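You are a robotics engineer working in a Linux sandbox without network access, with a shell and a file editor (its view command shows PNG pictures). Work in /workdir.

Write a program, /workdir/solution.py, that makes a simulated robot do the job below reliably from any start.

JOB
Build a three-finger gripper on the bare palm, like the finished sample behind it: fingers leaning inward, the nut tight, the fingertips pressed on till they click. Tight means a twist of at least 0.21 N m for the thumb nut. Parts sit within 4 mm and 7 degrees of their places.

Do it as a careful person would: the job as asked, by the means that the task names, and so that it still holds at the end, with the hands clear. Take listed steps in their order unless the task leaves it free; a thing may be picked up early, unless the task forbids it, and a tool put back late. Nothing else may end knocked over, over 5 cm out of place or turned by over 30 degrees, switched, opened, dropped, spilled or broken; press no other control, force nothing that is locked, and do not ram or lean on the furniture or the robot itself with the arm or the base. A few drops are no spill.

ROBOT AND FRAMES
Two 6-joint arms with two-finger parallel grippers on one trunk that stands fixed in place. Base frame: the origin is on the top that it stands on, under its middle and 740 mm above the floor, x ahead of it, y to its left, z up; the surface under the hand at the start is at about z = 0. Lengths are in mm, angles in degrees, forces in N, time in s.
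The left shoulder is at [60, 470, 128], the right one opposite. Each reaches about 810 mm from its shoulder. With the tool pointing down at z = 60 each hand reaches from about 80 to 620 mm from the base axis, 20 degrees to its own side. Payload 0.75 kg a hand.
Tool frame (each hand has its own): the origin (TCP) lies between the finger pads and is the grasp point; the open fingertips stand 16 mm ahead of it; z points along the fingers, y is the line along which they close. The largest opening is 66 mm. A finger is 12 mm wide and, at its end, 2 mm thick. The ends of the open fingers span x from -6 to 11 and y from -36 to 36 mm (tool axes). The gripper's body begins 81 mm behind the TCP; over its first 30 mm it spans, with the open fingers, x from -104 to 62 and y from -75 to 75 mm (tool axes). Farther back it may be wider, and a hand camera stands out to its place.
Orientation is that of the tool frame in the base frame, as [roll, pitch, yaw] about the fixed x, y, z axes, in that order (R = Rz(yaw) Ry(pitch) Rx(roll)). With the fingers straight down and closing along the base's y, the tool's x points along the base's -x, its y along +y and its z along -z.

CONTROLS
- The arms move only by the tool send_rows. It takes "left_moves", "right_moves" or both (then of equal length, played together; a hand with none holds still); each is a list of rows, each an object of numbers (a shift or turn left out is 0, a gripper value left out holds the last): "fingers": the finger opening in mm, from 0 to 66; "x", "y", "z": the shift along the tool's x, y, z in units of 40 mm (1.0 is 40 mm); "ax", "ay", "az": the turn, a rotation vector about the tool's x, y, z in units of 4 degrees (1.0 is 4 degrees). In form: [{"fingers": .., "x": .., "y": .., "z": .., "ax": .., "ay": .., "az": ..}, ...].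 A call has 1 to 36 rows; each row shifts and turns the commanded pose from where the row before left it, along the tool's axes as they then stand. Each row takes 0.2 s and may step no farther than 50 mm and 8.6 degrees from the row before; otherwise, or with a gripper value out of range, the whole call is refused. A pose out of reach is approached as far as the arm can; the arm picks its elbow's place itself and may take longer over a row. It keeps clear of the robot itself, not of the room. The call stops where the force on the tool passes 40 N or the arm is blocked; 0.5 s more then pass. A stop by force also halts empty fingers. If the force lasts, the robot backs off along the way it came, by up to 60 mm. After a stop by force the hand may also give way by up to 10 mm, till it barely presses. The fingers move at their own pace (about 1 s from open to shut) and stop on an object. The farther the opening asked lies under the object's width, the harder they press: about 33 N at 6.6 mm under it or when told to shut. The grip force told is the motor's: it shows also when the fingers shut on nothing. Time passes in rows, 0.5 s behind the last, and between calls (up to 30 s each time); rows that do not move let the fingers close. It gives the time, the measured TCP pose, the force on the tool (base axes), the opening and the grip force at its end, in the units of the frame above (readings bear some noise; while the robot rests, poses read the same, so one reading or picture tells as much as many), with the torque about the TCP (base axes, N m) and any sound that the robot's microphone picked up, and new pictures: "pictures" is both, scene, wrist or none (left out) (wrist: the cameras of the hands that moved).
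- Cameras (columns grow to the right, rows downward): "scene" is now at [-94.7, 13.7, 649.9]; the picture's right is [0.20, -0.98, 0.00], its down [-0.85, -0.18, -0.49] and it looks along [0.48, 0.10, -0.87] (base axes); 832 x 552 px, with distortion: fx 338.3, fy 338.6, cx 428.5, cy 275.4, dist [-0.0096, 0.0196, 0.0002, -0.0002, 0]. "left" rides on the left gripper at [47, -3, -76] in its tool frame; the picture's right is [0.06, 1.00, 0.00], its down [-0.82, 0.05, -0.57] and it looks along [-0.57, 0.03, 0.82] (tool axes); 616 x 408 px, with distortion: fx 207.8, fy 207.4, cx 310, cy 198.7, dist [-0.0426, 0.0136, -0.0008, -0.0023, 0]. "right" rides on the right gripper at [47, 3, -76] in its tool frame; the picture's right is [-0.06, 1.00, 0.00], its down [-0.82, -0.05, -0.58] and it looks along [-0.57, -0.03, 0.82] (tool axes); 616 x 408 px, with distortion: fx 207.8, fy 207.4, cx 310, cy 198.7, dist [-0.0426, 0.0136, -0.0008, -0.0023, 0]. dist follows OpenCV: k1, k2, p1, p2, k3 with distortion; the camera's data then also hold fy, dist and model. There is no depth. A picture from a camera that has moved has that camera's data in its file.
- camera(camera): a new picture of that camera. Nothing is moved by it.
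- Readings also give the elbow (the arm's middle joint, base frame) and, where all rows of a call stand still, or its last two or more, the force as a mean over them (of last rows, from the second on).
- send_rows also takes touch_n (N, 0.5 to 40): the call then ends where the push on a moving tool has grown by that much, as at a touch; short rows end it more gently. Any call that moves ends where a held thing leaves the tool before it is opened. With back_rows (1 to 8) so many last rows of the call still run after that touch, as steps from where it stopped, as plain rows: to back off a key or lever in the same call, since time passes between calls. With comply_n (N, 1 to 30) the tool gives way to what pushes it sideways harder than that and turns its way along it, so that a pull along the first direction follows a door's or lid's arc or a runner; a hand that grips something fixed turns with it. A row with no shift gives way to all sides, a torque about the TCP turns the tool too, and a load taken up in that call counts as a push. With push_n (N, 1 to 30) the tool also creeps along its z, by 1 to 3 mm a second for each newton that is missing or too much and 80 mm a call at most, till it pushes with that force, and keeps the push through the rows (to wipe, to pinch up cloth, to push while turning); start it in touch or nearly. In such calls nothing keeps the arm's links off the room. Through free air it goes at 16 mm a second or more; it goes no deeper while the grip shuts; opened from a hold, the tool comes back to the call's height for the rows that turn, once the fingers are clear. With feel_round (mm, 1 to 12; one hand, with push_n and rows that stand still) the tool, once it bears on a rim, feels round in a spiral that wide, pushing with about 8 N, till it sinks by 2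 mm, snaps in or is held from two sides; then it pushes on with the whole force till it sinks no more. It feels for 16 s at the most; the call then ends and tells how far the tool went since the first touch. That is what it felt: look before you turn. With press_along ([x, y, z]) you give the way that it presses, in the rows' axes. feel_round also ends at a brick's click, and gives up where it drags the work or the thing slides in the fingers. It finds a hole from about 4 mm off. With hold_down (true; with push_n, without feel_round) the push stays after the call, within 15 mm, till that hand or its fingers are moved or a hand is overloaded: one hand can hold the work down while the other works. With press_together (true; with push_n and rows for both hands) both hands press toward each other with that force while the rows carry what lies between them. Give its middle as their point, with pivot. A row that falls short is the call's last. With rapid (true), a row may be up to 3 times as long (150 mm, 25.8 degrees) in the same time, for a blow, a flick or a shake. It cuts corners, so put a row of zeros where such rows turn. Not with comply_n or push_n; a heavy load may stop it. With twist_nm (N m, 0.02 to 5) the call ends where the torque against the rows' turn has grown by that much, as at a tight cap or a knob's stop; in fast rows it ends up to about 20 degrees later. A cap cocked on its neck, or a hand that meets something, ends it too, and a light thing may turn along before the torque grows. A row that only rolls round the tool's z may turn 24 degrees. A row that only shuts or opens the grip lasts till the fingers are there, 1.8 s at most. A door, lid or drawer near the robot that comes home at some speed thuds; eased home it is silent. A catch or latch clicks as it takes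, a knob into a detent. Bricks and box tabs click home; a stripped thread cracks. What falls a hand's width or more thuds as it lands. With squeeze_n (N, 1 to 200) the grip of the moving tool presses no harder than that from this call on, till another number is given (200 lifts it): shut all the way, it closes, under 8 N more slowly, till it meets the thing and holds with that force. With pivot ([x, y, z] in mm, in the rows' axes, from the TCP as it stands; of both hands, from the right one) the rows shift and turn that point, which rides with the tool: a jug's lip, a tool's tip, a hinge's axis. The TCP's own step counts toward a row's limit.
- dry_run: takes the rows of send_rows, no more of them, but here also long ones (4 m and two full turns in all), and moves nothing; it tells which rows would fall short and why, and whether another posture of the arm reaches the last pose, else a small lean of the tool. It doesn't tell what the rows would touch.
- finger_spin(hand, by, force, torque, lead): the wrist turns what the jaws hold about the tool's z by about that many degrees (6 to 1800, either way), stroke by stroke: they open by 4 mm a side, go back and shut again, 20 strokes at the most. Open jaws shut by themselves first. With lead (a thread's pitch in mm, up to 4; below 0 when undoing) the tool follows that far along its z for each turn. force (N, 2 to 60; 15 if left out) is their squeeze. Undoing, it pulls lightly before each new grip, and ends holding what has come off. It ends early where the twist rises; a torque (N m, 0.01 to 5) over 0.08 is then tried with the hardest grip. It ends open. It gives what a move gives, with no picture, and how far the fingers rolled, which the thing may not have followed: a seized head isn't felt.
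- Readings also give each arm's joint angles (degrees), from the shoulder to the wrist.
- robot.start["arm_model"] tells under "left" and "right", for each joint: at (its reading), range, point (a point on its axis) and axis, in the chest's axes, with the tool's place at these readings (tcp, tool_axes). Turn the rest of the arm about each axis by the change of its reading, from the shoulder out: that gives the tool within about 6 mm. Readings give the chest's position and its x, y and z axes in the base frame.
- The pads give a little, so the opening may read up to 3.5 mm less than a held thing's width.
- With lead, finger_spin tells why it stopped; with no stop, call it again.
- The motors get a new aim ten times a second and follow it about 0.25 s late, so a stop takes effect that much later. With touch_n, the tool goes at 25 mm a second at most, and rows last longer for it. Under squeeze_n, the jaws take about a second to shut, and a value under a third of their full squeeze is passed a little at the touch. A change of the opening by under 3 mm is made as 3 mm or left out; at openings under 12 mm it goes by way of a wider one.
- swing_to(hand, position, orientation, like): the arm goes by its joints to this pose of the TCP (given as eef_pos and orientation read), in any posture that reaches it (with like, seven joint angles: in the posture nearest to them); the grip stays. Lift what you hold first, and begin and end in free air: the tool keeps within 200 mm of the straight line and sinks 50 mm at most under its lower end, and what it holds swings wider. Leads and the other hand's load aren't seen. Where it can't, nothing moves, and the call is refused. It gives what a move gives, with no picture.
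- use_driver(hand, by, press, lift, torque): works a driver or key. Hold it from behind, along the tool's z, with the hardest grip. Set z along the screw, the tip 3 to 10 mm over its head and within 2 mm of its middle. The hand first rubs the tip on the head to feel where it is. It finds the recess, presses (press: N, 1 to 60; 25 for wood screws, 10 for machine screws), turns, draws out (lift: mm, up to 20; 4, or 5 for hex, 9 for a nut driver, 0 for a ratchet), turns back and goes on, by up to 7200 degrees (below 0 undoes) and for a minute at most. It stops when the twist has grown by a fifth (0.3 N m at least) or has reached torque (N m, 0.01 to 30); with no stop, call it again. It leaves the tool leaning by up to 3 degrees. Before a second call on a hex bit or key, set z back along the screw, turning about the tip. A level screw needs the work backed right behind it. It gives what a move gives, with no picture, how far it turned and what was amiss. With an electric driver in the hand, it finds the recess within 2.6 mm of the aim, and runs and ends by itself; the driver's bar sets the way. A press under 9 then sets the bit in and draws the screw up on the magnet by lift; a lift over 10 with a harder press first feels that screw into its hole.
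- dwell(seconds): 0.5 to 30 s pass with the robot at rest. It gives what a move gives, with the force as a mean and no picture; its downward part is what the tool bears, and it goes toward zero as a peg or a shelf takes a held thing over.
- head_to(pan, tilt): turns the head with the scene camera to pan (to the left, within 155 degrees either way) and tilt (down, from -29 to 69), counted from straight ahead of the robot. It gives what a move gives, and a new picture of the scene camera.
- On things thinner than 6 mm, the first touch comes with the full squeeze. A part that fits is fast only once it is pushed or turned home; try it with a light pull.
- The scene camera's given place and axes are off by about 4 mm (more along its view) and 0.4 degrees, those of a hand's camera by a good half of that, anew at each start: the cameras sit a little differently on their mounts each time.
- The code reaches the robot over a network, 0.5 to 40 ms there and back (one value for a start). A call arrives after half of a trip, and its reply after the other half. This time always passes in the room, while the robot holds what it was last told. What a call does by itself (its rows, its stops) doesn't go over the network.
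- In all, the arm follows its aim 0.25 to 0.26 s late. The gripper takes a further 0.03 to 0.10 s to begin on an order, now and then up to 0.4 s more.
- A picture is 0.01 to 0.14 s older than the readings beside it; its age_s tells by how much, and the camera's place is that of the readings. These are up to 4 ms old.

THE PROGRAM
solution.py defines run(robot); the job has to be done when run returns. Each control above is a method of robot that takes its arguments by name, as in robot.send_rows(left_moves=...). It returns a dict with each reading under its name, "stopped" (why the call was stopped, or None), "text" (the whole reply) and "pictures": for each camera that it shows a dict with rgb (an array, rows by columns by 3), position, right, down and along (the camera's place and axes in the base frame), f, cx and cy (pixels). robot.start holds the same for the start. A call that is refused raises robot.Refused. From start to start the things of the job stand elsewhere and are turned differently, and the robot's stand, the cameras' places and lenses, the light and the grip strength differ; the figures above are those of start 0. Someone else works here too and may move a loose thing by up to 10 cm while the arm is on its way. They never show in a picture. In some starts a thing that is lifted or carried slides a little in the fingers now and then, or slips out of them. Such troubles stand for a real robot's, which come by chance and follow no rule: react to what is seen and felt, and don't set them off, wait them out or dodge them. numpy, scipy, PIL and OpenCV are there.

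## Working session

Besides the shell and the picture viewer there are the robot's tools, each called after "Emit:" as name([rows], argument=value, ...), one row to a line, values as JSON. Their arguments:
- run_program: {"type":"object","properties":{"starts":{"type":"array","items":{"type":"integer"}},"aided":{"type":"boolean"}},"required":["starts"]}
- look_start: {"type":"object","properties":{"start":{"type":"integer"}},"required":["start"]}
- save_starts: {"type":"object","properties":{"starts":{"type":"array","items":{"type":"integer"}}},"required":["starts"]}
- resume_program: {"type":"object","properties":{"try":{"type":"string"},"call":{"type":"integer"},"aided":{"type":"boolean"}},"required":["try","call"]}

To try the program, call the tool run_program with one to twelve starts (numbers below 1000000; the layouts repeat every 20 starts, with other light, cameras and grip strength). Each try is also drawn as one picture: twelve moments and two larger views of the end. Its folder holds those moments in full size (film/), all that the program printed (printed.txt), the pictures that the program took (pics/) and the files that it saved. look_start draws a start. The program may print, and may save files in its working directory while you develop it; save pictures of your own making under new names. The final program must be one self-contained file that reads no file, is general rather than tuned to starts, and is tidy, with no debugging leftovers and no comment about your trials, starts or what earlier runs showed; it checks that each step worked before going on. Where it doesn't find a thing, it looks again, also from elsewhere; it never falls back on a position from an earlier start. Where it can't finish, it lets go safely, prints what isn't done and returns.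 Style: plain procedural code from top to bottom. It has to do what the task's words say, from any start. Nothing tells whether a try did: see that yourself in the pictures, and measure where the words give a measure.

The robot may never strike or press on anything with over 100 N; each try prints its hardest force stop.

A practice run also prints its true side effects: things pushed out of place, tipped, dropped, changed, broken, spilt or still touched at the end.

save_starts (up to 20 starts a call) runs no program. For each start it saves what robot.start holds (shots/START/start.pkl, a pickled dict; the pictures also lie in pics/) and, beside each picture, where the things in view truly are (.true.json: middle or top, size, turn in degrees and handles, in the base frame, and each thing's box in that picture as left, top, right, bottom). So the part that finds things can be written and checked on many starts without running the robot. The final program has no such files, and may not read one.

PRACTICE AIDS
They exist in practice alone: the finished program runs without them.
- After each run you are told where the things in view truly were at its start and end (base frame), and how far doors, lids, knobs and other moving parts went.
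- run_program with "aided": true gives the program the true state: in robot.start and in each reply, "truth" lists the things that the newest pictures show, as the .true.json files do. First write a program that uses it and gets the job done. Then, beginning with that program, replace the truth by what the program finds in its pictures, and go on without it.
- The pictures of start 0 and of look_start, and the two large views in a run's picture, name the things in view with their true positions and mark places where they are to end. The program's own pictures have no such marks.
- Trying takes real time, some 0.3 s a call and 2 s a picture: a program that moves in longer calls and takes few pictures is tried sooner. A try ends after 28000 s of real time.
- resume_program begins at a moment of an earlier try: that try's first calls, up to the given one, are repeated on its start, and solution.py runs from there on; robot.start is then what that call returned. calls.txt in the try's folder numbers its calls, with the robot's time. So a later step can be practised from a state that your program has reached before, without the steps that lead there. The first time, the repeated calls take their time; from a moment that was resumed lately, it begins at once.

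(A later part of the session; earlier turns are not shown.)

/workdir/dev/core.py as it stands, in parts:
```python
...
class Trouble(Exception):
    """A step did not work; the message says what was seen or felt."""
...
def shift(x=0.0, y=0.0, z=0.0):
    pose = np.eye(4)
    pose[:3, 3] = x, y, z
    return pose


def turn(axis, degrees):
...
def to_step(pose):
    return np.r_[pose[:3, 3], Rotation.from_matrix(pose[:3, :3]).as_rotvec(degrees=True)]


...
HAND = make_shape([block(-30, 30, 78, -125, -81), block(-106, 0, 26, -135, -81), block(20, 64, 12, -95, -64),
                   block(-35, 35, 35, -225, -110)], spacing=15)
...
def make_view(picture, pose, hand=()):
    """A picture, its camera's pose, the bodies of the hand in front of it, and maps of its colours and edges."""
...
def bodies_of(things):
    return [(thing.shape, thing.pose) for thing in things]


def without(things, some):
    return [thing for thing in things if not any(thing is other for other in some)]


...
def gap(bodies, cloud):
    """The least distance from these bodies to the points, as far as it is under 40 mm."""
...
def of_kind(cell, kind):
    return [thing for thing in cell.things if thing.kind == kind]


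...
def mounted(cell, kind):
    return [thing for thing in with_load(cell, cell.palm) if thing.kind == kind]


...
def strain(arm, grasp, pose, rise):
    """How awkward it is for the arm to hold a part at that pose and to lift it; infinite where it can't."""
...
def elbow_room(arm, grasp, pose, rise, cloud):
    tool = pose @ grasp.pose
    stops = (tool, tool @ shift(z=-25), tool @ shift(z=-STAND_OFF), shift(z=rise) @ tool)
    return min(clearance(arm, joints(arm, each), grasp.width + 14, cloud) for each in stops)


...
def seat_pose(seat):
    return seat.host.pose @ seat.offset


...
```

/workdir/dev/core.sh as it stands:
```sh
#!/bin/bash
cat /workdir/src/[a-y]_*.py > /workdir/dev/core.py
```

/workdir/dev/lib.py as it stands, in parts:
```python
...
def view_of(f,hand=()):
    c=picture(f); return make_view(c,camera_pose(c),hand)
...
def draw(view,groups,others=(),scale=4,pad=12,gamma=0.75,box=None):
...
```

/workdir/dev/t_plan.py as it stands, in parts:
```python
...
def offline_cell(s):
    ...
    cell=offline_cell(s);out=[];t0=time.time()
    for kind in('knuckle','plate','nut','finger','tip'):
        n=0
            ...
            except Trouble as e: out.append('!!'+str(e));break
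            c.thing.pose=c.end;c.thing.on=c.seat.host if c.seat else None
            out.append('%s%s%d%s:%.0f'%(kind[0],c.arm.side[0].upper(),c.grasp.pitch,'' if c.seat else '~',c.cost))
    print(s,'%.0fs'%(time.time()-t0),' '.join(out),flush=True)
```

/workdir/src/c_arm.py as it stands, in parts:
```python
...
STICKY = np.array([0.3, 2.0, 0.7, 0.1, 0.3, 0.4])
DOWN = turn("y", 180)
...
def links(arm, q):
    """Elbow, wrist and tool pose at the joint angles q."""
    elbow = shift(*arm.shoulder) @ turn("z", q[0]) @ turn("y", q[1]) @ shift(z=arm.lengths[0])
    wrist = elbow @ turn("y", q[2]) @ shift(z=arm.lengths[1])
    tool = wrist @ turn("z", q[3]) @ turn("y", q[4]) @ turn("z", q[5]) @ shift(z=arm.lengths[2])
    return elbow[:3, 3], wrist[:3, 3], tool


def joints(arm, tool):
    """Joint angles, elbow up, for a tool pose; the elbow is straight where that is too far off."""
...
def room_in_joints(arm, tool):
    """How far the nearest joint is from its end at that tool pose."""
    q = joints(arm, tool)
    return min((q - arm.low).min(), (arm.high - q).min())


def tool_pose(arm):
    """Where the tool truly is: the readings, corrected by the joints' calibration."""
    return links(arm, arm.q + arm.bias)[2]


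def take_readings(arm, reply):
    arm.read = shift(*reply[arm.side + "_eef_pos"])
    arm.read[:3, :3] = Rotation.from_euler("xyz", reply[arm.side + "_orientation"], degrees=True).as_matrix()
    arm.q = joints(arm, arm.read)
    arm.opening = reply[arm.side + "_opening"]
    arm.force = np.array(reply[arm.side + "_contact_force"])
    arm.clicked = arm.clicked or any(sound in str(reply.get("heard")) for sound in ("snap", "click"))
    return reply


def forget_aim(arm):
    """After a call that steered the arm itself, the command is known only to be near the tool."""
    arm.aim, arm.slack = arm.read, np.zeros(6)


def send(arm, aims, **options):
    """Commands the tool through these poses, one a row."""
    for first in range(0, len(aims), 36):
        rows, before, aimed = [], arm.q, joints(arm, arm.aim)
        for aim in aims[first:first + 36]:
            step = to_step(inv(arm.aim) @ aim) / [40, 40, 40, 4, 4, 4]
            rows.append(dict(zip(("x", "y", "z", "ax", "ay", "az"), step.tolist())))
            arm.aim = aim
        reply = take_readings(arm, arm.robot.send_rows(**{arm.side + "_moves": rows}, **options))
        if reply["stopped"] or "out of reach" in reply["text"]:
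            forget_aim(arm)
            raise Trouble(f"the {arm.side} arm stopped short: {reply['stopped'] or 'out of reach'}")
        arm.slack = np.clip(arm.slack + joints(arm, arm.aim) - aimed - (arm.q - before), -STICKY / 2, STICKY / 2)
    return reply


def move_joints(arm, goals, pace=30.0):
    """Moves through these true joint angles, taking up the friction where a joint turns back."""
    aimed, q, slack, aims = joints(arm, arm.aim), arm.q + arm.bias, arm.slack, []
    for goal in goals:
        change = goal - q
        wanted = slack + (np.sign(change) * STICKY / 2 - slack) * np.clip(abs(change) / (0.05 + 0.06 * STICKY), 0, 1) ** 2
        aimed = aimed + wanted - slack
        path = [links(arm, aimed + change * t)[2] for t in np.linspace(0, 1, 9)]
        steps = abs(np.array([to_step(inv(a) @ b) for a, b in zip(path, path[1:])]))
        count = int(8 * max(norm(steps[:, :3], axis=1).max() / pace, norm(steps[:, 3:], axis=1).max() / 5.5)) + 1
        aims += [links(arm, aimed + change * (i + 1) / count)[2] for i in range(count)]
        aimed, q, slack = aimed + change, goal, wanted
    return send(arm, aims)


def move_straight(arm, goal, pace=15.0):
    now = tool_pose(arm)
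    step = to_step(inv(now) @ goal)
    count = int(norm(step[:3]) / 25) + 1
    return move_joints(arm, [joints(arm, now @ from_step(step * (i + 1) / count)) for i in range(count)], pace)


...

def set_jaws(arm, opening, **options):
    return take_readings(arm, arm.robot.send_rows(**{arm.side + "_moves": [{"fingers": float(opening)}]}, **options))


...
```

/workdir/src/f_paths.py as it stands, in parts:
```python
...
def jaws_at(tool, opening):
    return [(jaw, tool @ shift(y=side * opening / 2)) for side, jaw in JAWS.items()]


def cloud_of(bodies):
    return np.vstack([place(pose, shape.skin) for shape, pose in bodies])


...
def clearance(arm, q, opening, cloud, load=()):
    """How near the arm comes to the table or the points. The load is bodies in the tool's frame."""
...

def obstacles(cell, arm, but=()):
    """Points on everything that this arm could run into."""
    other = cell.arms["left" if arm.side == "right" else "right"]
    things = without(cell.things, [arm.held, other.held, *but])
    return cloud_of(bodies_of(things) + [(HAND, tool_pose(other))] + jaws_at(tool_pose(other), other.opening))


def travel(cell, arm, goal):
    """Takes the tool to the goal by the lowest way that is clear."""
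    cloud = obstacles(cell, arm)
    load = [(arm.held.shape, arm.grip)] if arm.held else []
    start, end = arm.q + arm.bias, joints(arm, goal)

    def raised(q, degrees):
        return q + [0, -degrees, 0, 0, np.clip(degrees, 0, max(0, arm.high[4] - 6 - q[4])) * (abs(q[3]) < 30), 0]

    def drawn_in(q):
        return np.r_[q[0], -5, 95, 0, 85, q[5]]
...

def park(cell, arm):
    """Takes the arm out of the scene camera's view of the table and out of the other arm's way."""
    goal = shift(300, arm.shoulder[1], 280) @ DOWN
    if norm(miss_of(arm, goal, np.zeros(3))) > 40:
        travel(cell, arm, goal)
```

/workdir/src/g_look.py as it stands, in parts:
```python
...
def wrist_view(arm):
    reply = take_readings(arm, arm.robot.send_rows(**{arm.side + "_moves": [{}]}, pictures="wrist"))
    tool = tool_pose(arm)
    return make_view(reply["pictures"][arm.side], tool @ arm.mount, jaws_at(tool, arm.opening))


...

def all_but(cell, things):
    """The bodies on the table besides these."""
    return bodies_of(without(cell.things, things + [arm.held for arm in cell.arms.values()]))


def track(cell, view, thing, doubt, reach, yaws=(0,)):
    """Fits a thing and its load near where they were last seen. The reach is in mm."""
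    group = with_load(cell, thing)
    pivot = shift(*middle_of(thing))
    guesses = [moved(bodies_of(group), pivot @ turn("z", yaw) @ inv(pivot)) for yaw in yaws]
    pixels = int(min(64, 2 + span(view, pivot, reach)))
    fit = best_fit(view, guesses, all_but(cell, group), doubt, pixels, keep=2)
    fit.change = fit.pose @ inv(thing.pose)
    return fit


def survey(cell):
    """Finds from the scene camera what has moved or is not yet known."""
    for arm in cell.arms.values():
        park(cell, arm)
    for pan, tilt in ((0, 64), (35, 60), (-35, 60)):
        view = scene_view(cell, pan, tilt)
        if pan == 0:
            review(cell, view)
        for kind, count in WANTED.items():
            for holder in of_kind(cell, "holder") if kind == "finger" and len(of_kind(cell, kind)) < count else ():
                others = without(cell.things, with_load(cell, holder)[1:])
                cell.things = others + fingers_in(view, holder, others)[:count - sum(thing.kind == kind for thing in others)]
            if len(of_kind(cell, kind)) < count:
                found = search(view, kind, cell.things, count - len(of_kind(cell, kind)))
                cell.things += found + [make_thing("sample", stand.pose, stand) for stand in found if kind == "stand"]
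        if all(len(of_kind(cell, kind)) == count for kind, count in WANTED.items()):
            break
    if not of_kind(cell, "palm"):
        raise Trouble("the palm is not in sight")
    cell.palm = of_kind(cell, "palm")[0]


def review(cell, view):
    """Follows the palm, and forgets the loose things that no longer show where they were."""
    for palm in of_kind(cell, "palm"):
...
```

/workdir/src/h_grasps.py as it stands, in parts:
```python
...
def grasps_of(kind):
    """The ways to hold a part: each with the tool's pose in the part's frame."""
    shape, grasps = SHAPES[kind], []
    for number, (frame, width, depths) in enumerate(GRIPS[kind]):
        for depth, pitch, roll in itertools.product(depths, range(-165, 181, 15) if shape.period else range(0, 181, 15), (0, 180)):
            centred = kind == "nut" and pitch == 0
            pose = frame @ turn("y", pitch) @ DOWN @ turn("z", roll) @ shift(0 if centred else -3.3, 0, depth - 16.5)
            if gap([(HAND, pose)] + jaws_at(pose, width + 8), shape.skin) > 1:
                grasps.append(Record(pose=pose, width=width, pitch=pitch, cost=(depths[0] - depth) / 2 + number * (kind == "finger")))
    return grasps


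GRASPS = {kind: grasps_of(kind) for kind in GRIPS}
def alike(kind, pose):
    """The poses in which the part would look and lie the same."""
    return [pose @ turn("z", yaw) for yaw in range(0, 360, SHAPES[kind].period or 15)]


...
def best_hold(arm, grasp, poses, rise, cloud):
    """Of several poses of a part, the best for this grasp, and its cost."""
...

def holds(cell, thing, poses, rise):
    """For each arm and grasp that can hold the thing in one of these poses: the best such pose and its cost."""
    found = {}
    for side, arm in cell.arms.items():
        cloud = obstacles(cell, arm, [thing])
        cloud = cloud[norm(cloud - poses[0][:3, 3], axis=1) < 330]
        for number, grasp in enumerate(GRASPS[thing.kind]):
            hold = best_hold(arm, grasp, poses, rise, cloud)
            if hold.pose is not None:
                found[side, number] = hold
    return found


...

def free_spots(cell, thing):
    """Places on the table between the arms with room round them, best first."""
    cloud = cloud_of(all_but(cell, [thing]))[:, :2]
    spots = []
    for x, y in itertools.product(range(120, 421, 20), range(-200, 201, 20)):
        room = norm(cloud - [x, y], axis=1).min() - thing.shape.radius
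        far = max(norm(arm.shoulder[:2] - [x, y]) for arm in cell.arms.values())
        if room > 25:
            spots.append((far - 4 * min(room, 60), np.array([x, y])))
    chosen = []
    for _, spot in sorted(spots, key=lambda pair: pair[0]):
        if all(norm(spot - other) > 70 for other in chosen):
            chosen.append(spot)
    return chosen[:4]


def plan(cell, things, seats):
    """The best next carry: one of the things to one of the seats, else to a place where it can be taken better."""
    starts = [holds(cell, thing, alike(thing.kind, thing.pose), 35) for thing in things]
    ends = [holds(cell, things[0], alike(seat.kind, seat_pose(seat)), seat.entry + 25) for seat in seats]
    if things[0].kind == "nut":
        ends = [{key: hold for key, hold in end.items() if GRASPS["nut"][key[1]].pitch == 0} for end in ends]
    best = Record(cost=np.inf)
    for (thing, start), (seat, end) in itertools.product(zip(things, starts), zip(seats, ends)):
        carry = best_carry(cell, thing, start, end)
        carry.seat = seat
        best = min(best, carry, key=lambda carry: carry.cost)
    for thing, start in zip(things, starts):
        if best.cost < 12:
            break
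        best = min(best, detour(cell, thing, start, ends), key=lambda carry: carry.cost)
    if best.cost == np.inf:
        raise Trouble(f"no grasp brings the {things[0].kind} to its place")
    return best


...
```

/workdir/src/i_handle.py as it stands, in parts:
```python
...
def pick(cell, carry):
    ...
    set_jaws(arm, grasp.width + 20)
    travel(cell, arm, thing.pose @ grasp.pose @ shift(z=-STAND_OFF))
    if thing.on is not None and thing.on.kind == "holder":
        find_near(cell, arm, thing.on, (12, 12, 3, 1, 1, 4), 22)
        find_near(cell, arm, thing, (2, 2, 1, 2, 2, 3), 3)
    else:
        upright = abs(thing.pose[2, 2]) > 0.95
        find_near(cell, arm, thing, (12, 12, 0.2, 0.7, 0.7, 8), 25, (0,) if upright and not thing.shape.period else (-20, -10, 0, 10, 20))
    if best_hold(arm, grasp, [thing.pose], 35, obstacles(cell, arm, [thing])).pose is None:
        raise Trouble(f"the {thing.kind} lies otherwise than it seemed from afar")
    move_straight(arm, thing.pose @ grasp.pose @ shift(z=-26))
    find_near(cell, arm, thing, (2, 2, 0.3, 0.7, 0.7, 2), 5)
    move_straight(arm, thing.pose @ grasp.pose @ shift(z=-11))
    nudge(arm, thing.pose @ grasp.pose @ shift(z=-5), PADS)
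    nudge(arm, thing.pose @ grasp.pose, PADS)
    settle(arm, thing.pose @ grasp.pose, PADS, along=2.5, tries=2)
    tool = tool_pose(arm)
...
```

```bash
cd /workdir; python3 - <<'E'
import re
def sub(f,a,b,n=1):
    s=open(f).read(); assert s.count(a)>=1,(f,a); open(f,'w').write(s.replace(a,b) if n==0 else s.replace(a,b,n))
# arms
sub('src/c_arm.py','''    arm.clicked = arm.clicked or any(sound in str(reply.get("heard")) for sound in ("snap", "click"))
    return reply
''','''    arm.twist = -np.array(reply[arm.side + "_moment"]) @ arm.read[:3, 2]
    arm.clicked = arm.clicked or any(sound in str(reply.get("heard")) for sound in ("snap", "click"))
''')
sub('src/c_arm.py','''def forget_aim(arm):
    """After a call that steered the arm itself, the command is known only to be near the tool."""
    arm.aim, arm.slack = arm.read, np.zeros(6)
''','''def play(arm, rows, **options):
    reply = arm.robot.send_rows(**{arm.side + "_moves": rows}, **options)
    take_readings(arm, reply)
    if reply["stopped"] or "out of reach" in reply["text"]:
        arm.aim, arm.slack = arm.read, np.zeros(6)
        raise Trouble(f"the {arm.side} arm stopped short: {reply['stopped'] or 'out of reach'}")
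    return reply


def row_to(arm, aim):
    """The row that takes the command to this pose."""
    step, arm.aim = to_step(inv(arm.aim) @ aim) / [40, 40, 40, 4, 4, 4], aim
    return {name: value for name, value in zip(("x", "y", "z", "ax", "ay", "az"), step.tolist()) if abs(value) > 1e-9}
''')
s=open('src/c_arm.py').read()
a=s.index('def send(arm'); b=s.index('def move_joints')
s=s[:a]+'''def send(arm, aims):
    """Commands the tool through these poses, one a row."""
    for first in range(0, len(aims), 36):
        before, aimed = arm.q, joints(arm, arm.aim)
        play(arm, [row_to(arm, aim) for aim in aims[first:first + 36]])
        arm.slack = np.clip(arm.slack + joints(arm, arm.aim) - aimed - (arm.q - before), -STICKY / 2, STICKY / 2)


'''+s[b:]
s=s.replace("    return send(arm, aims)","    send(arm, aims)").replace("    return move_joints(","    move_joints(")
s=s.replace('''def set_jaws(arm, opening, **options):
    return take_readings(arm, arm.robot.send_rows(**{arm.side + "_moves": [{"fingers": float(opening)}]}, **options))
''','''def set_jaws(arm, opening, squeeze=200):
    play(arm, [{"fingers": float(opening)}], squeeze_n=squeeze)


def roll(arm, degrees, sink=0.0):
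    """Turns the wrist's last joint alone; a quarter and three quarters of the way, the tool sinks a little."""
    count, aims = int(abs(degrees) / 23) + 1, [arm.aim]
    for number in range(count):
        if sink and number in (count // 4, 3 * count // 4):
            aims.append(aims[-1] @ shift(z=sink / 2))
        aims.append(aims[-1] @ turn("z", degrees / count))
    send(arm, aims[1:])
''')
open('src/c_arm.py','w').write(s)
sub('src/g_look.py','''    reply = take_readings(arm, arm.robot.send_rows(**{arm.side + "_moves": [{}]}, pictures="wrist"))
    tool = tool_pose(arm)
    return make_view(reply["pictures"][arm.side], tool @ arm.mount, jaws_at(tool, arm.opening))
''','''    """A view from the hand's camera. In the hand's shadow, white looks like any grey."""
    picture = play(arm, [{}], pictures="wrist")["pictures"][arm.side]
    view = make_view(picture, tool_pose(arm) @ arm.mount, jaws_at(tool_pose(arm), arm.opening))
    view.colours["white"] = view.colours["grey"]
    return view
''')
# paths
s=open('src/f_paths.py').read()
a=s.index('def obstacles'); b=s.index('def park')
s=s[:a]+'''def all_but(cell, things):
    """The bodies on the table besides these."""
    return bodies_of(without(cell.things, things + [arm.held for arm in cell.arms.values()]))


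def raised(arm, q, height):
    """Joint angles that hold the tool that much higher: straight above if the arm reaches there."""
    tool = shift(z=height) @ links(arm, q)[2]
    if room_in_joints(arm, tool) > 5:
        return joints(arm, tool)
    return q + [0, -height / 8, 0, 0, np.clip(height / 8, 0, max(0, arm.high[4] - 6 - q[4])) * (abs(q[3]) < 30), 0]


def travel(cell, arm, goal):
    """Takes the tool to the goal by the lowest way that is clear."""
    other = cell.arms["left" if arm.side == "right" else "right"]
    cloud = cloud_of(all_but(cell, []) + [(HAND, tool_pose(other))] + jaws_at(tool_pose(other), other.opening))
    load = [(arm.held.shape, arm.grip)] if arm.held else []
    start, end = arm.q + arm.bias, joints(arm, goal)
    room_at_start, room_at_end = (clearance(arm, q, arm.opening, cloud, load) - 3 for q in (start, end))

    def margin(way):
        """By how much the way falls short of the room that it should have; infinitely where it nearly touches."""
        least = 0.0
        for a, b in zip([start] + way, way):
            for t in np.linspace(0, 1, int(norm((b - a) * [8, 9, 6, 4, 4, 2]) / 18) + 2):
                q = a + t * (b - a)
                room = clearance(arm, q, arm.opening, cloud, load)
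                if room < min(room_at_start + norm(q - start) / 2, room_at_end + norm(q - end) / 2, 6):
                    return -np.inf
                least = min(least, room - min(room_at_start + 1.5 * norm(q - start), room_at_end + 1.5 * norm(q - end), 25))
        return least

    drawn_in = [np.r_[q[0], -5, 95, 0, 85, q[5]] for q in (start, end)]
    ways = [[end]] + [[raised(arm, start, up), raised(arm, end, down), end]
                      for up, down in ((30, 30), (70, 30), (30, 70), (70, 70), (130, 70), (70, 130), (130, 130), (200, 200))]
    ways += [[raised(arm, start, up), *drawn_in, raised(arm, end, up), end] for up in (40, 120)]
    margins = []
    for way in ways:
        margins.append(margin(way))
        if margins[-1] > -2:
            break
    if max(margins) == -np.inf:
        raise Trouble(f"the {arm.side} arm has no clear way")
    move_joints(arm, ways[int(np.argmax(margins))])


'''+s[b:]
open('src/f_paths.py','w').write(s)
sub('src/g_look.py','''def all_but(cell, things):
    """The bodies on the table besides these."""
    return bodies_of(without(cell.things, things + [arm.held for arm in cell.arms.values()]))


''','')
sub('src/g_look.py','cloud = obstacles(cell, arm)','cloud = cloud_of(all_but(cell, []))')
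sub('src/h_grasps.py','''    found = {}
    for side, arm in cell.arms.items():
        cloud = obstacles(cell, arm, [thing])
        cloud = cloud[norm(cloud - poses[0][:3, 3], axis=1) < 330]
''','''    found, cloud = {}, cloud_of(all_but(cell, [thing]))
    cloud = cloud[norm(cloud - poses[0][:3, 3], axis=1) < 330]
    for side, arm in cell.arms.items():
''')
sub('src/h_grasps.py','''    if things[0].kind == "nut":
        ends = [{key: hold for key, hold in end.items() if GRASPS["nut"][key[1]].pitch == 0} for end in ends]
''','')
sub('src/h_grasps.py','''            centred = kind == "nut" and pitch == 0
            pose = frame @ turn("y", pitch) @ DOWN @ turn("z", roll) @ shift(0 if centred else -3.3, 0, depth - 16.5)
''','''            pose = frame @ turn("y", pitch) @ DOWN @ turn("z", roll) @ shift(-3.3, 0, depth - 16.5)
''')
sub('src/i_handle.py','obstacles(cell, arm, [thing])','cloud_of(all_but(cell, [thing]))')
E
grep -n "obstacles\|forget_aim" src/*; dev/core.sh; cd dev; export OMP_NUM_THREADS=1 OPENBLAS_NUM_THREADS=1; (timeout 500 python3 t_plan.py 0 1 2 3 4 5 8 9 10 11 12 13 14 15 16 17 > /tmp/p1.txt 2>&1 &  timeout 500 python3 t_plan.py 7 19 18 6 > /tmp/p2.txt 2>&1; wait); cat /tmp/p1.txt /tmp/p2.txt | cut -c1-220
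```

```text
src/i_handle.py:228:        forget_aim(arm)
{'knuckle': 156, 'finger': 192, 'plate': 11, 'nut': 26, 'tip': 52}
0 21s kR0:0 kR0:1 kR-45:11 pL15:2 nL15:2 fR0:1 fR0:1 fR0:1 tR0:1 tR0:1 tR0:2
1 18s kL15:2 kL-15:3 kR-15:4 pR15:1 nL15:3 fR0:1 fR0:1 fR0:1 tR0:1 tR0:1 tR0:1
2 19s kL0:1 kR15:2 kL15:4 pL15:1 nL15:2 fR0:0 fR0:3 fR15:4 tR0:1 tR0:1 tR0:1
3 19s kL0:1 kL15:2 kL-15:6 pL15:1 nL15:3 fR0:0 fR0:1 fR0:1 tR0:1 tR0:2 tR0:3
4 26s kR0:1 kL0:1 kL-15:5 pR0:0 nL15:2 fR0:0 fR0:1 fR0:1 tR0:1 tR0:1 tR0:2
5 16s kR0:1 kL30:5 kL-45:11 pL30:5 nL30:5 fR0:1 fR0:1 fR0:2 tR0:1 tR0:1 tR15:3
8 19s kL0:1 kL0:1 kR15:2 pL0:0 nL0:1 fR15:2 fR-15:6 fR30:9 tR15:3 tR15:3 tL30:4
9 23s kR-15:1 kL15:3 kR30:7 pR0:0 nL30:6 fR0:1 fR0:1 fR0:1 tR0:1 tR0:1 tR0:1
10 15s kR0:1 kL15:2 kL-15:4 pL15:3 nL15:2 fR0:1 fR0:1 fR0:2 tR0:1 tR0:1 tR15:3
11 18s kL15:2 kR-15:4 kL-45:10 pR0:0 nR15:2 fR0:0 fR0:1 fR0:2 tR0:1 tR0:2 tR15:3
12 18s kR0:1 kR15:3 kL30:6 pR0:0 nL30:6 fR0:1 fR0:1 fR0:1 tR0:1 tR0:1 tR0:1
13 15s kR0:1 kL15:3 kR-30:7 pR15:4 nL30:6 fR0:1 fR0:1 fR0:1 tR0:1 tR0:1 tR15:3
14 23s kR0:0 kL0:1 kL0:1 pL0:0 nL0:1 fR0:1 fR-15:3 fR-15:5 tL15:2 tR15:2 tR15:3
15 23s kL0:0 kR-15:2 kL-15:4 pL15:2 nL15:3 fR0:1 fR0:2 fR-15:2 tR0:1 tL15:2 tR15:3
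16 21s kL0:1 kL-15:3 kL-15:3 pL15:1 nL15:3 fR0:1 fR-15:4 fR-15:4 tR15:2 tR15:3 tR15:4
17 19s kR0:1 kR0:2 kR15:4 pL30:5 nR15:2 fR0:1 fR0:1 fR0:1 tR0:1 tR0:1 tR0:1
{'knuckle': 156, 'finger': 192, 'plate': 11, 'nut': 26, 'tip': 52}
7 76s kL0:1 kL0:1 kL0:3 pL15:1 nL0:1 fR0:1 fR-15:5 fR60~:24 fL45:15 tR15:3 tR15:3 tR30:5
19 57s kL0:0 kL0:1 kL0:1 pL0:0 nL0:1 fL-15:3 fR30:4 fR45~:27 fL30:19 tL0:1 tL15:2 tR45:11
18 144s kL0:1 kL0:1 kL0:2 pL0:0 nL0:1 fR15:1 fR-60~:25 fL-45:14 !!no grasp brings the finger to its place tR15:2 tL0:3
6 53s kR0:0 kR0:1 kL0:2 pL0:0 nL0:1 fR0:0 fR0:1 !!no grasp brings the finger to its place tR0:1 tR0:1
```

```bash
cd /workdir; python3 - <<'E'
s=open('src/h_grasps.py').read()
a=s.index('def plan(')
s=s[:a]+'''def cheapest(carries):
    return min(carries, key=lambda carry: carry.cost, default=Record(cost=np.inf))


def starts_of(cell, thing):
    """The holds in which the thing can be taken, or the one in which it is held."""
    for side, arm in cell.arms.items():
        if arm.held is thing:
            return {(side, arm.grasp.number): Record(cost=0.0, pose=thing.pose)}
    return holds(cell, thing, alike(thing.kind, thing.pose), 35)


def plan(cell, things, seats):
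    """The best next carry: one of the things to one of the seats, else to a place where it can be taken better."""
    starts = [starts_of(cell, thing) for thing in things]
    ends = [holds(cell, things[0], alike(seat.kind, seat_pose(seat)), seat.entry + 25) for seat in seats]
    best = cheapest(best_carry(thing, start, end, seat) for thing, start in zip(things, starts) for seat, end in zip(seats, ends))
    if best.cost > 9 and things[0].kind == "finger" and not held_parts(cell):
        # A finger may move on from a seat that is easier to fill.
        for finger in mounted(cell, "finger"):
            here = starts_of(cell, finger)
            refill = cheapest(best_carry(thing, start, here) for thing, start in zip(things, starts)).cost
            best = cheapest([best] + [best_carry(finger, here, end, seat, refill + 3) for seat, end in zip(seats, ends)])
    for thing, start in zip(things, starts):
        if best.cost > 14 and start:
            best = cheapest([best, detour(cell, thing, start, ends)])
    if best.cost == np.inf:
        raise Trouble(f"no grasp brings the {things[0].kind} to its place")
    return best


def detour(cell, thing, start, ends):
    """The best carry to a place on the table from which the thing can go on, or where it at least lies more upright."""
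    best = Record(cost=np.inf)
    useful = set(start).union(*ends)
    for spot, rest in itertools.product(free_spots(cell, thing), thing.shape.rests[thing.kind == "finger":]):
        for yaw in range(0, 360, 45) if thing.shape.period or abs(rest[2, 2]) < 0.99 else [0]:
            poses = alike(thing.kind, shift(*spot) @ turn("z", yaw) @ rest)
            there = holds(cell, thing, poses, 35, start)
            if best_carry(thing, start, there).cost + 5 < best.cost:
                between = holds(cell, thing, poses, 35, useful)
                onward = cheapest(best_carry(thing, between, end) for end in ends).cost
                upright = rest[2, 2] > thing.pose[2, 2] + 0.5 or held_parts(cell)
                best = cheapest([best, best_carry(thing, start, there, None, min(onward, 40 if upright else np.inf) + 5)])
            if best.cost < 14:
                return best
    return best
'''
a=s.index('def holds('); b=s.index('def free_spots')
s=s[:a]+'''def holds(cell, thing, poses, rise, among=None):
    """For each arm and grasp that can hold the thing in one of these poses: the best such pose and its cost."""
    found, cloud = {}, cloud_of(all_but(cell, [thing]))
    cloud = cloud[norm(cloud - poses[0][:3, 3], axis=1) < 330]
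    for side, number in sorted(among or itertools.product(cell.arms, range(len(GRASPS[thing.kind])))):
        hold = best_hold(cell.arms[side], GRASPS[thing.kind][number], poses, rise, cloud)
        if hold.pose is not None:
            found[side, number] = hold
    return found


def best_carry(thing, starts, ends, seat=None, extra=0.0):
    """The cheapest arm and grasp that serve at both ends."""
    grasps = GRASPS[thing.kind]
    return cheapest(Record(thing=thing, side=side, grasp=grasps[number], seat=seat, start=start.pose, end=ends[side, number].pose,
                           cost=start.cost + 1.5 * ends[side, number].cost + grasps[number].cost + extra)
                    for (side, number), start in starts.items() if (side, number) in ends)


'''+s[b:]
s=s.replace('''                grasps.append(Record(pose=pose, width=width, pitch=pitch, cost=(depths[0] - depth) / 2 + number * (kind == "finger")))''','''                cost = (depths[0] - depth) / 2 + number * (kind == "finger")
                grasps.append(Record(number=len(grasps), pose=pose, width=width, pitch=pitch, cost=cost))''')
open('src/h_grasps.py','w').write(s)
s=open('src/f_paths.py').read()
s=s.replace('''def all_but(cell, things):
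    """The bodies on the table besides these."""
    return bodies_of(without(cell.things, things + [arm.held for arm in cell.arms.values()]))
''','''def held_parts(cell):
    return [arm.held for arm in cell.arms.values() if arm.held]


def all_but(cell, things):
    """The bodies on the table besides these."""
    return bodies_of(without(cell.things, things + held_parts(cell)))
''')
open('src/f_paths.py','w').write(s)
s=open('dev/t_plan.py').read()
s=s.replace("c.arm.side[0]","c.side[0]").replace("'' if c.seat else '~'","('^' if hop else '') if c.seat else '~'").replace("            c.thing.pose=c.end","            hop=any(c.thing is f for f in mounted(cell,kind))\n            c.thing.pose=c.end").replace("for kind in('knuckle','plate','nut','finger','tip'):","for kind in('knuckle','plate','nut','finger','tip'):")
open('dev/t_plan.py','w').write(s)
E
dev/core.sh; cd dev; export OMP_NUM_THREADS=1 OPENBLAS_NUM_THREADS=1; (timeout 500 python3 t_plan.py 7 19 8 > /tmp/p1.txt 2>&1 &  timeout 500 python3 t_plan.py 18 6 > /tmp/p2.txt 2>&1; wait); cat /tmp/p1.txt /tmp/p2.txt | cut -c1-220; python3 mont.py ../shots/{6,7,18,19}/pics/000_scene.png -c 2 -s 0.9 --crop 150 60 750 460 -o /tmp/a.png
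```

```text
{'knuckle': 156, 'finger': 192, 'plate': 11, 'nut': 26, 'tip': 52}
7 21s kL0:1 kL0:1 kL0:3 pL15:1 nL0:1 fR0:1 fR-15:5 fL0^:5 fR0:1 tR15:3 tR15:3 tR30:5
19 19s kL0:0 kL0:1 kL0:1 pL0:0 nL0:1 fL-15:3 fR30:4 fL0^:8 fR30:4 tL0:1 tL15:2 tR45:11
8 21s kL0:1 kL0:1 kR15:2 pL0:0 nL0:1 fR15:2 fR-15:6 fL0^:6 fR15:2 tR15:3 tR15:3 tL30:4
{'knuckle': 156, 'finger': 192, 'plate': 11, 'nut': 26, 'tip': 52}
18 25s kL0:1 kL0:1 kL0:2 pL0:0 nL0:1 fR15:1 fL0^:5 fR15:1 fL0^:5 fR15:1 tR15:2 tL0:3 tR30:5
6 26s kR0:0 kR0:1 kL0:2 pL0:0 nL0:1 fR0:0 fR0:1 !!no grasp brings the finger to its place tR0:1 tR0:1
```

View /tmp/a.png

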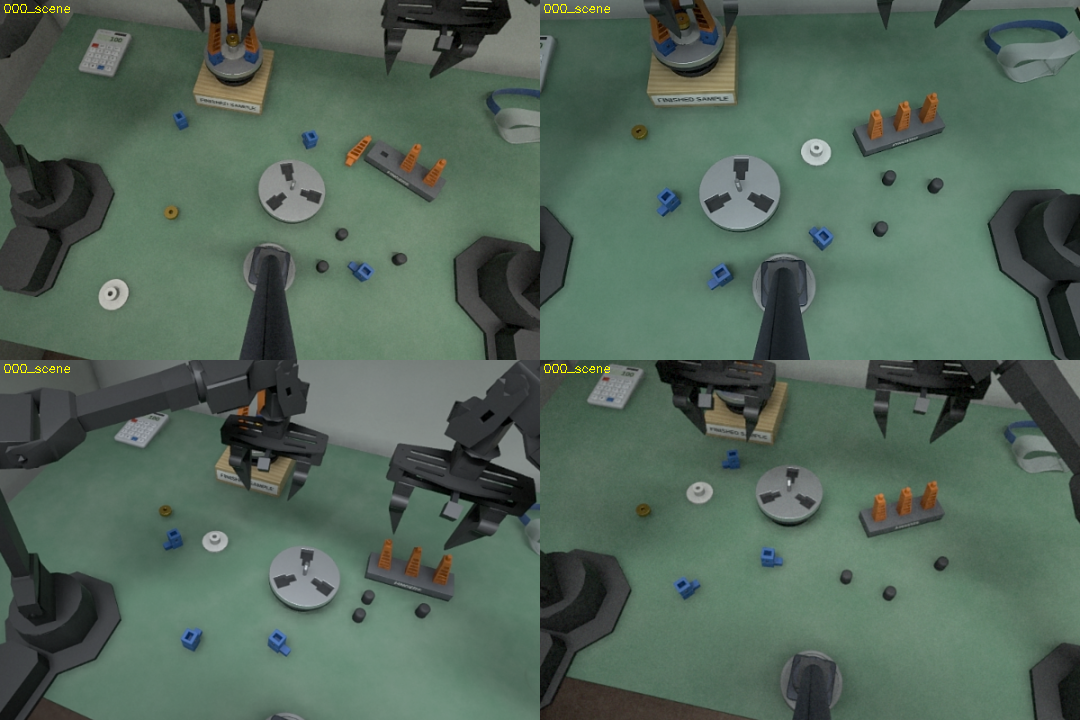

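```bash
cd /workdir/dev; export OMP_NUM_THREADS=1 OPENBLAS_NUM_THREADS=1; cat > /tmp/t.py <<'E'
import sys; sys.path.insert(0,'/workdir/dev')
from t_plan import *
cell=offline_cell(6)
f=[t for t in of_kind(cell,'finger') if t.pose[2,2]<.5][0]; h=of_kind(cell,'holder')[0]
print(f.pose, '\n', inv(h.pose)@f.pose, gap(bodies_of([h]),cloud_of(bodies_of([f]))))
print([t for t in json.load(open('../shots/6/pics/000_scene.true.json'))['things'] if 'finger' in t['name'] and 'tip' not in t['name']])
cloud=cloud_of(all_but(cell,[f]))
for g in GRASPS['finger']:
    for a in cell.arms.values():
        s=strain(a,g,f.pose,35)
        if s<50: print(a.side,g.pitch,g.width,g.cost,round(s,1),round(elbow_room(a,g,f.pose,35,cloud),1),end=' | ')
v=view_of('../shots/6/pics/000_scene.png')
cv2.imwrite('/tmp/a.png',draw(v,[bodies_of([f]),bodies_of([h])],scale=5))
E
python3 /tmp/t.py
```

```text
[[   0.34    0.      0.94  265.31]
 [   0.94   -0.     -0.34 -139.62]
 [   0.      1.     -0.      9.03]
 [   0.      0.      0.      1.  ]] 
 [[ -0.99   0.    -0.14 -98.4 ]
 [ -0.14   0.     0.99 -73.49]
 [  0.     1.    -0.     9.03]
 [  0.     0.     0.     1.  ]] 5.640727656194585
[{'name': 'gripper finger', 'centre': [318.0, -156.0, 9.0], 'size': [31.0, 18.0, 98.0], 'yaw': 70.0, 'tilt': 90, 'foot_top_z': [0.0, 18.0], 'box': [533, 210, 563, 245]}, {'name': 'gripper finger', 'centre': [285.0, -258.0, 55.0], 'size': [31.0, 18.0, 98.0], 'yaw': -118.0, 'tilt': 0, 'foot_top_z': [6.0, 104.0], 'box': [594, 220, 618, 252]}, {'name': 'gripper finger', 'centre': [260.0, -307.0, 55.0], 'size': [31.0, 18.0, 98.0], 'yaw': -118.0, 'tilt': 0, 'foot_top_z': [6.0, 104.0], 'box': [618, 236, 646, 268]}, {'name': 'finger holder', 'centre': [284.0, -261.0, 12.0], 'size': [170.0, 56.0, 24.0], 'yaw': -118.0, 'tilt': 0,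 'foot_top_z': [0.0, 24.0], 'box': [554, 215, 646, 285]}]
right 30 20.0 1.0 6.1 -9.3 | right 30 20.0 1.0 5.5 -41.3 | right 45 20.0 1.0 3.9 -6.4 | right 45 20.0 1.0 3.3 -6.5 | right 60 20.0 1.0 2.3 -4.7 | right 60 20.0 1.0 1.8 -4.7 | right 75 20.0 1.0 1.2 -4.9 | right 75 20.0 1.0 0.9 -4.7 | right 90 20.0 1.0 0.7 -5.0 | right 90 20.0 1.0 0.5 -5.0 | right 105 20.0 1.0 1.0 -5.0 | right 105 20.0 1.0 1.2 -5.0 | right 120 20.0 1.0 2.0 -9.1 | right 120 20.0 1.0 2.3 -5.0 | left 135 20.0 1.0 5.6 -24.2 | right 135 20.0 1.0 3.4 -24.2 | left 135 20.0 1.0 5.4 -4.8 | right 135 20.0 1.0 4.0 -4.8 | left 150 20.0 1.0 7.6 -41.1 | right 150 20.0 1.0 5.5 -41.1 | left 150 20.0 1.0 7.6 -7.5 | right 150 20.0 1.0 6.2 -7.5 | right 30 20.0 2.75 6.1 -8.8 | right 30 20.0 2.75 5.5 -39.5 | right 45 20.0 2.75 3.9 -5.2 | right 45 20.0 2.75 3.3 -5.2 | right 60 20.0 2.75 2.3 -4.4 | right 60 20.0 2.75 1.8 -4.4 | right 75 20.0 2.75 1.2 -4.5 | right 75 20.0 2.75 0.9 -4.5 | right 90 20.0 2.75 0.7 -4.4 | right 90 20.0 2.75 0.5 -4.4 | right 105 20.0 2.75 1.0 -4.3 | right 105 20.0 2.75 1.2 -4.3 | right 120 20.0 2.75 1.9 -9.1 | right 120 20.0 2.75 2.3 -4.0 | left 135 20.0 2.75 5.4 -24.1 | right 135 20.0 2.75 3.4 -24.1 | left 135 20.0 2.75 5.3 -3.4 | right 135 20.0 2.75 4.0 -3.4 | left 150 20.0 2.75 7.4 -39.3 | right 150 20.0 2.75 5.5 -39.3 | left 150 20.0 2.75 7.5 -7.4 | right 150 20.0 2.75 6.2 -7.4 | 
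```

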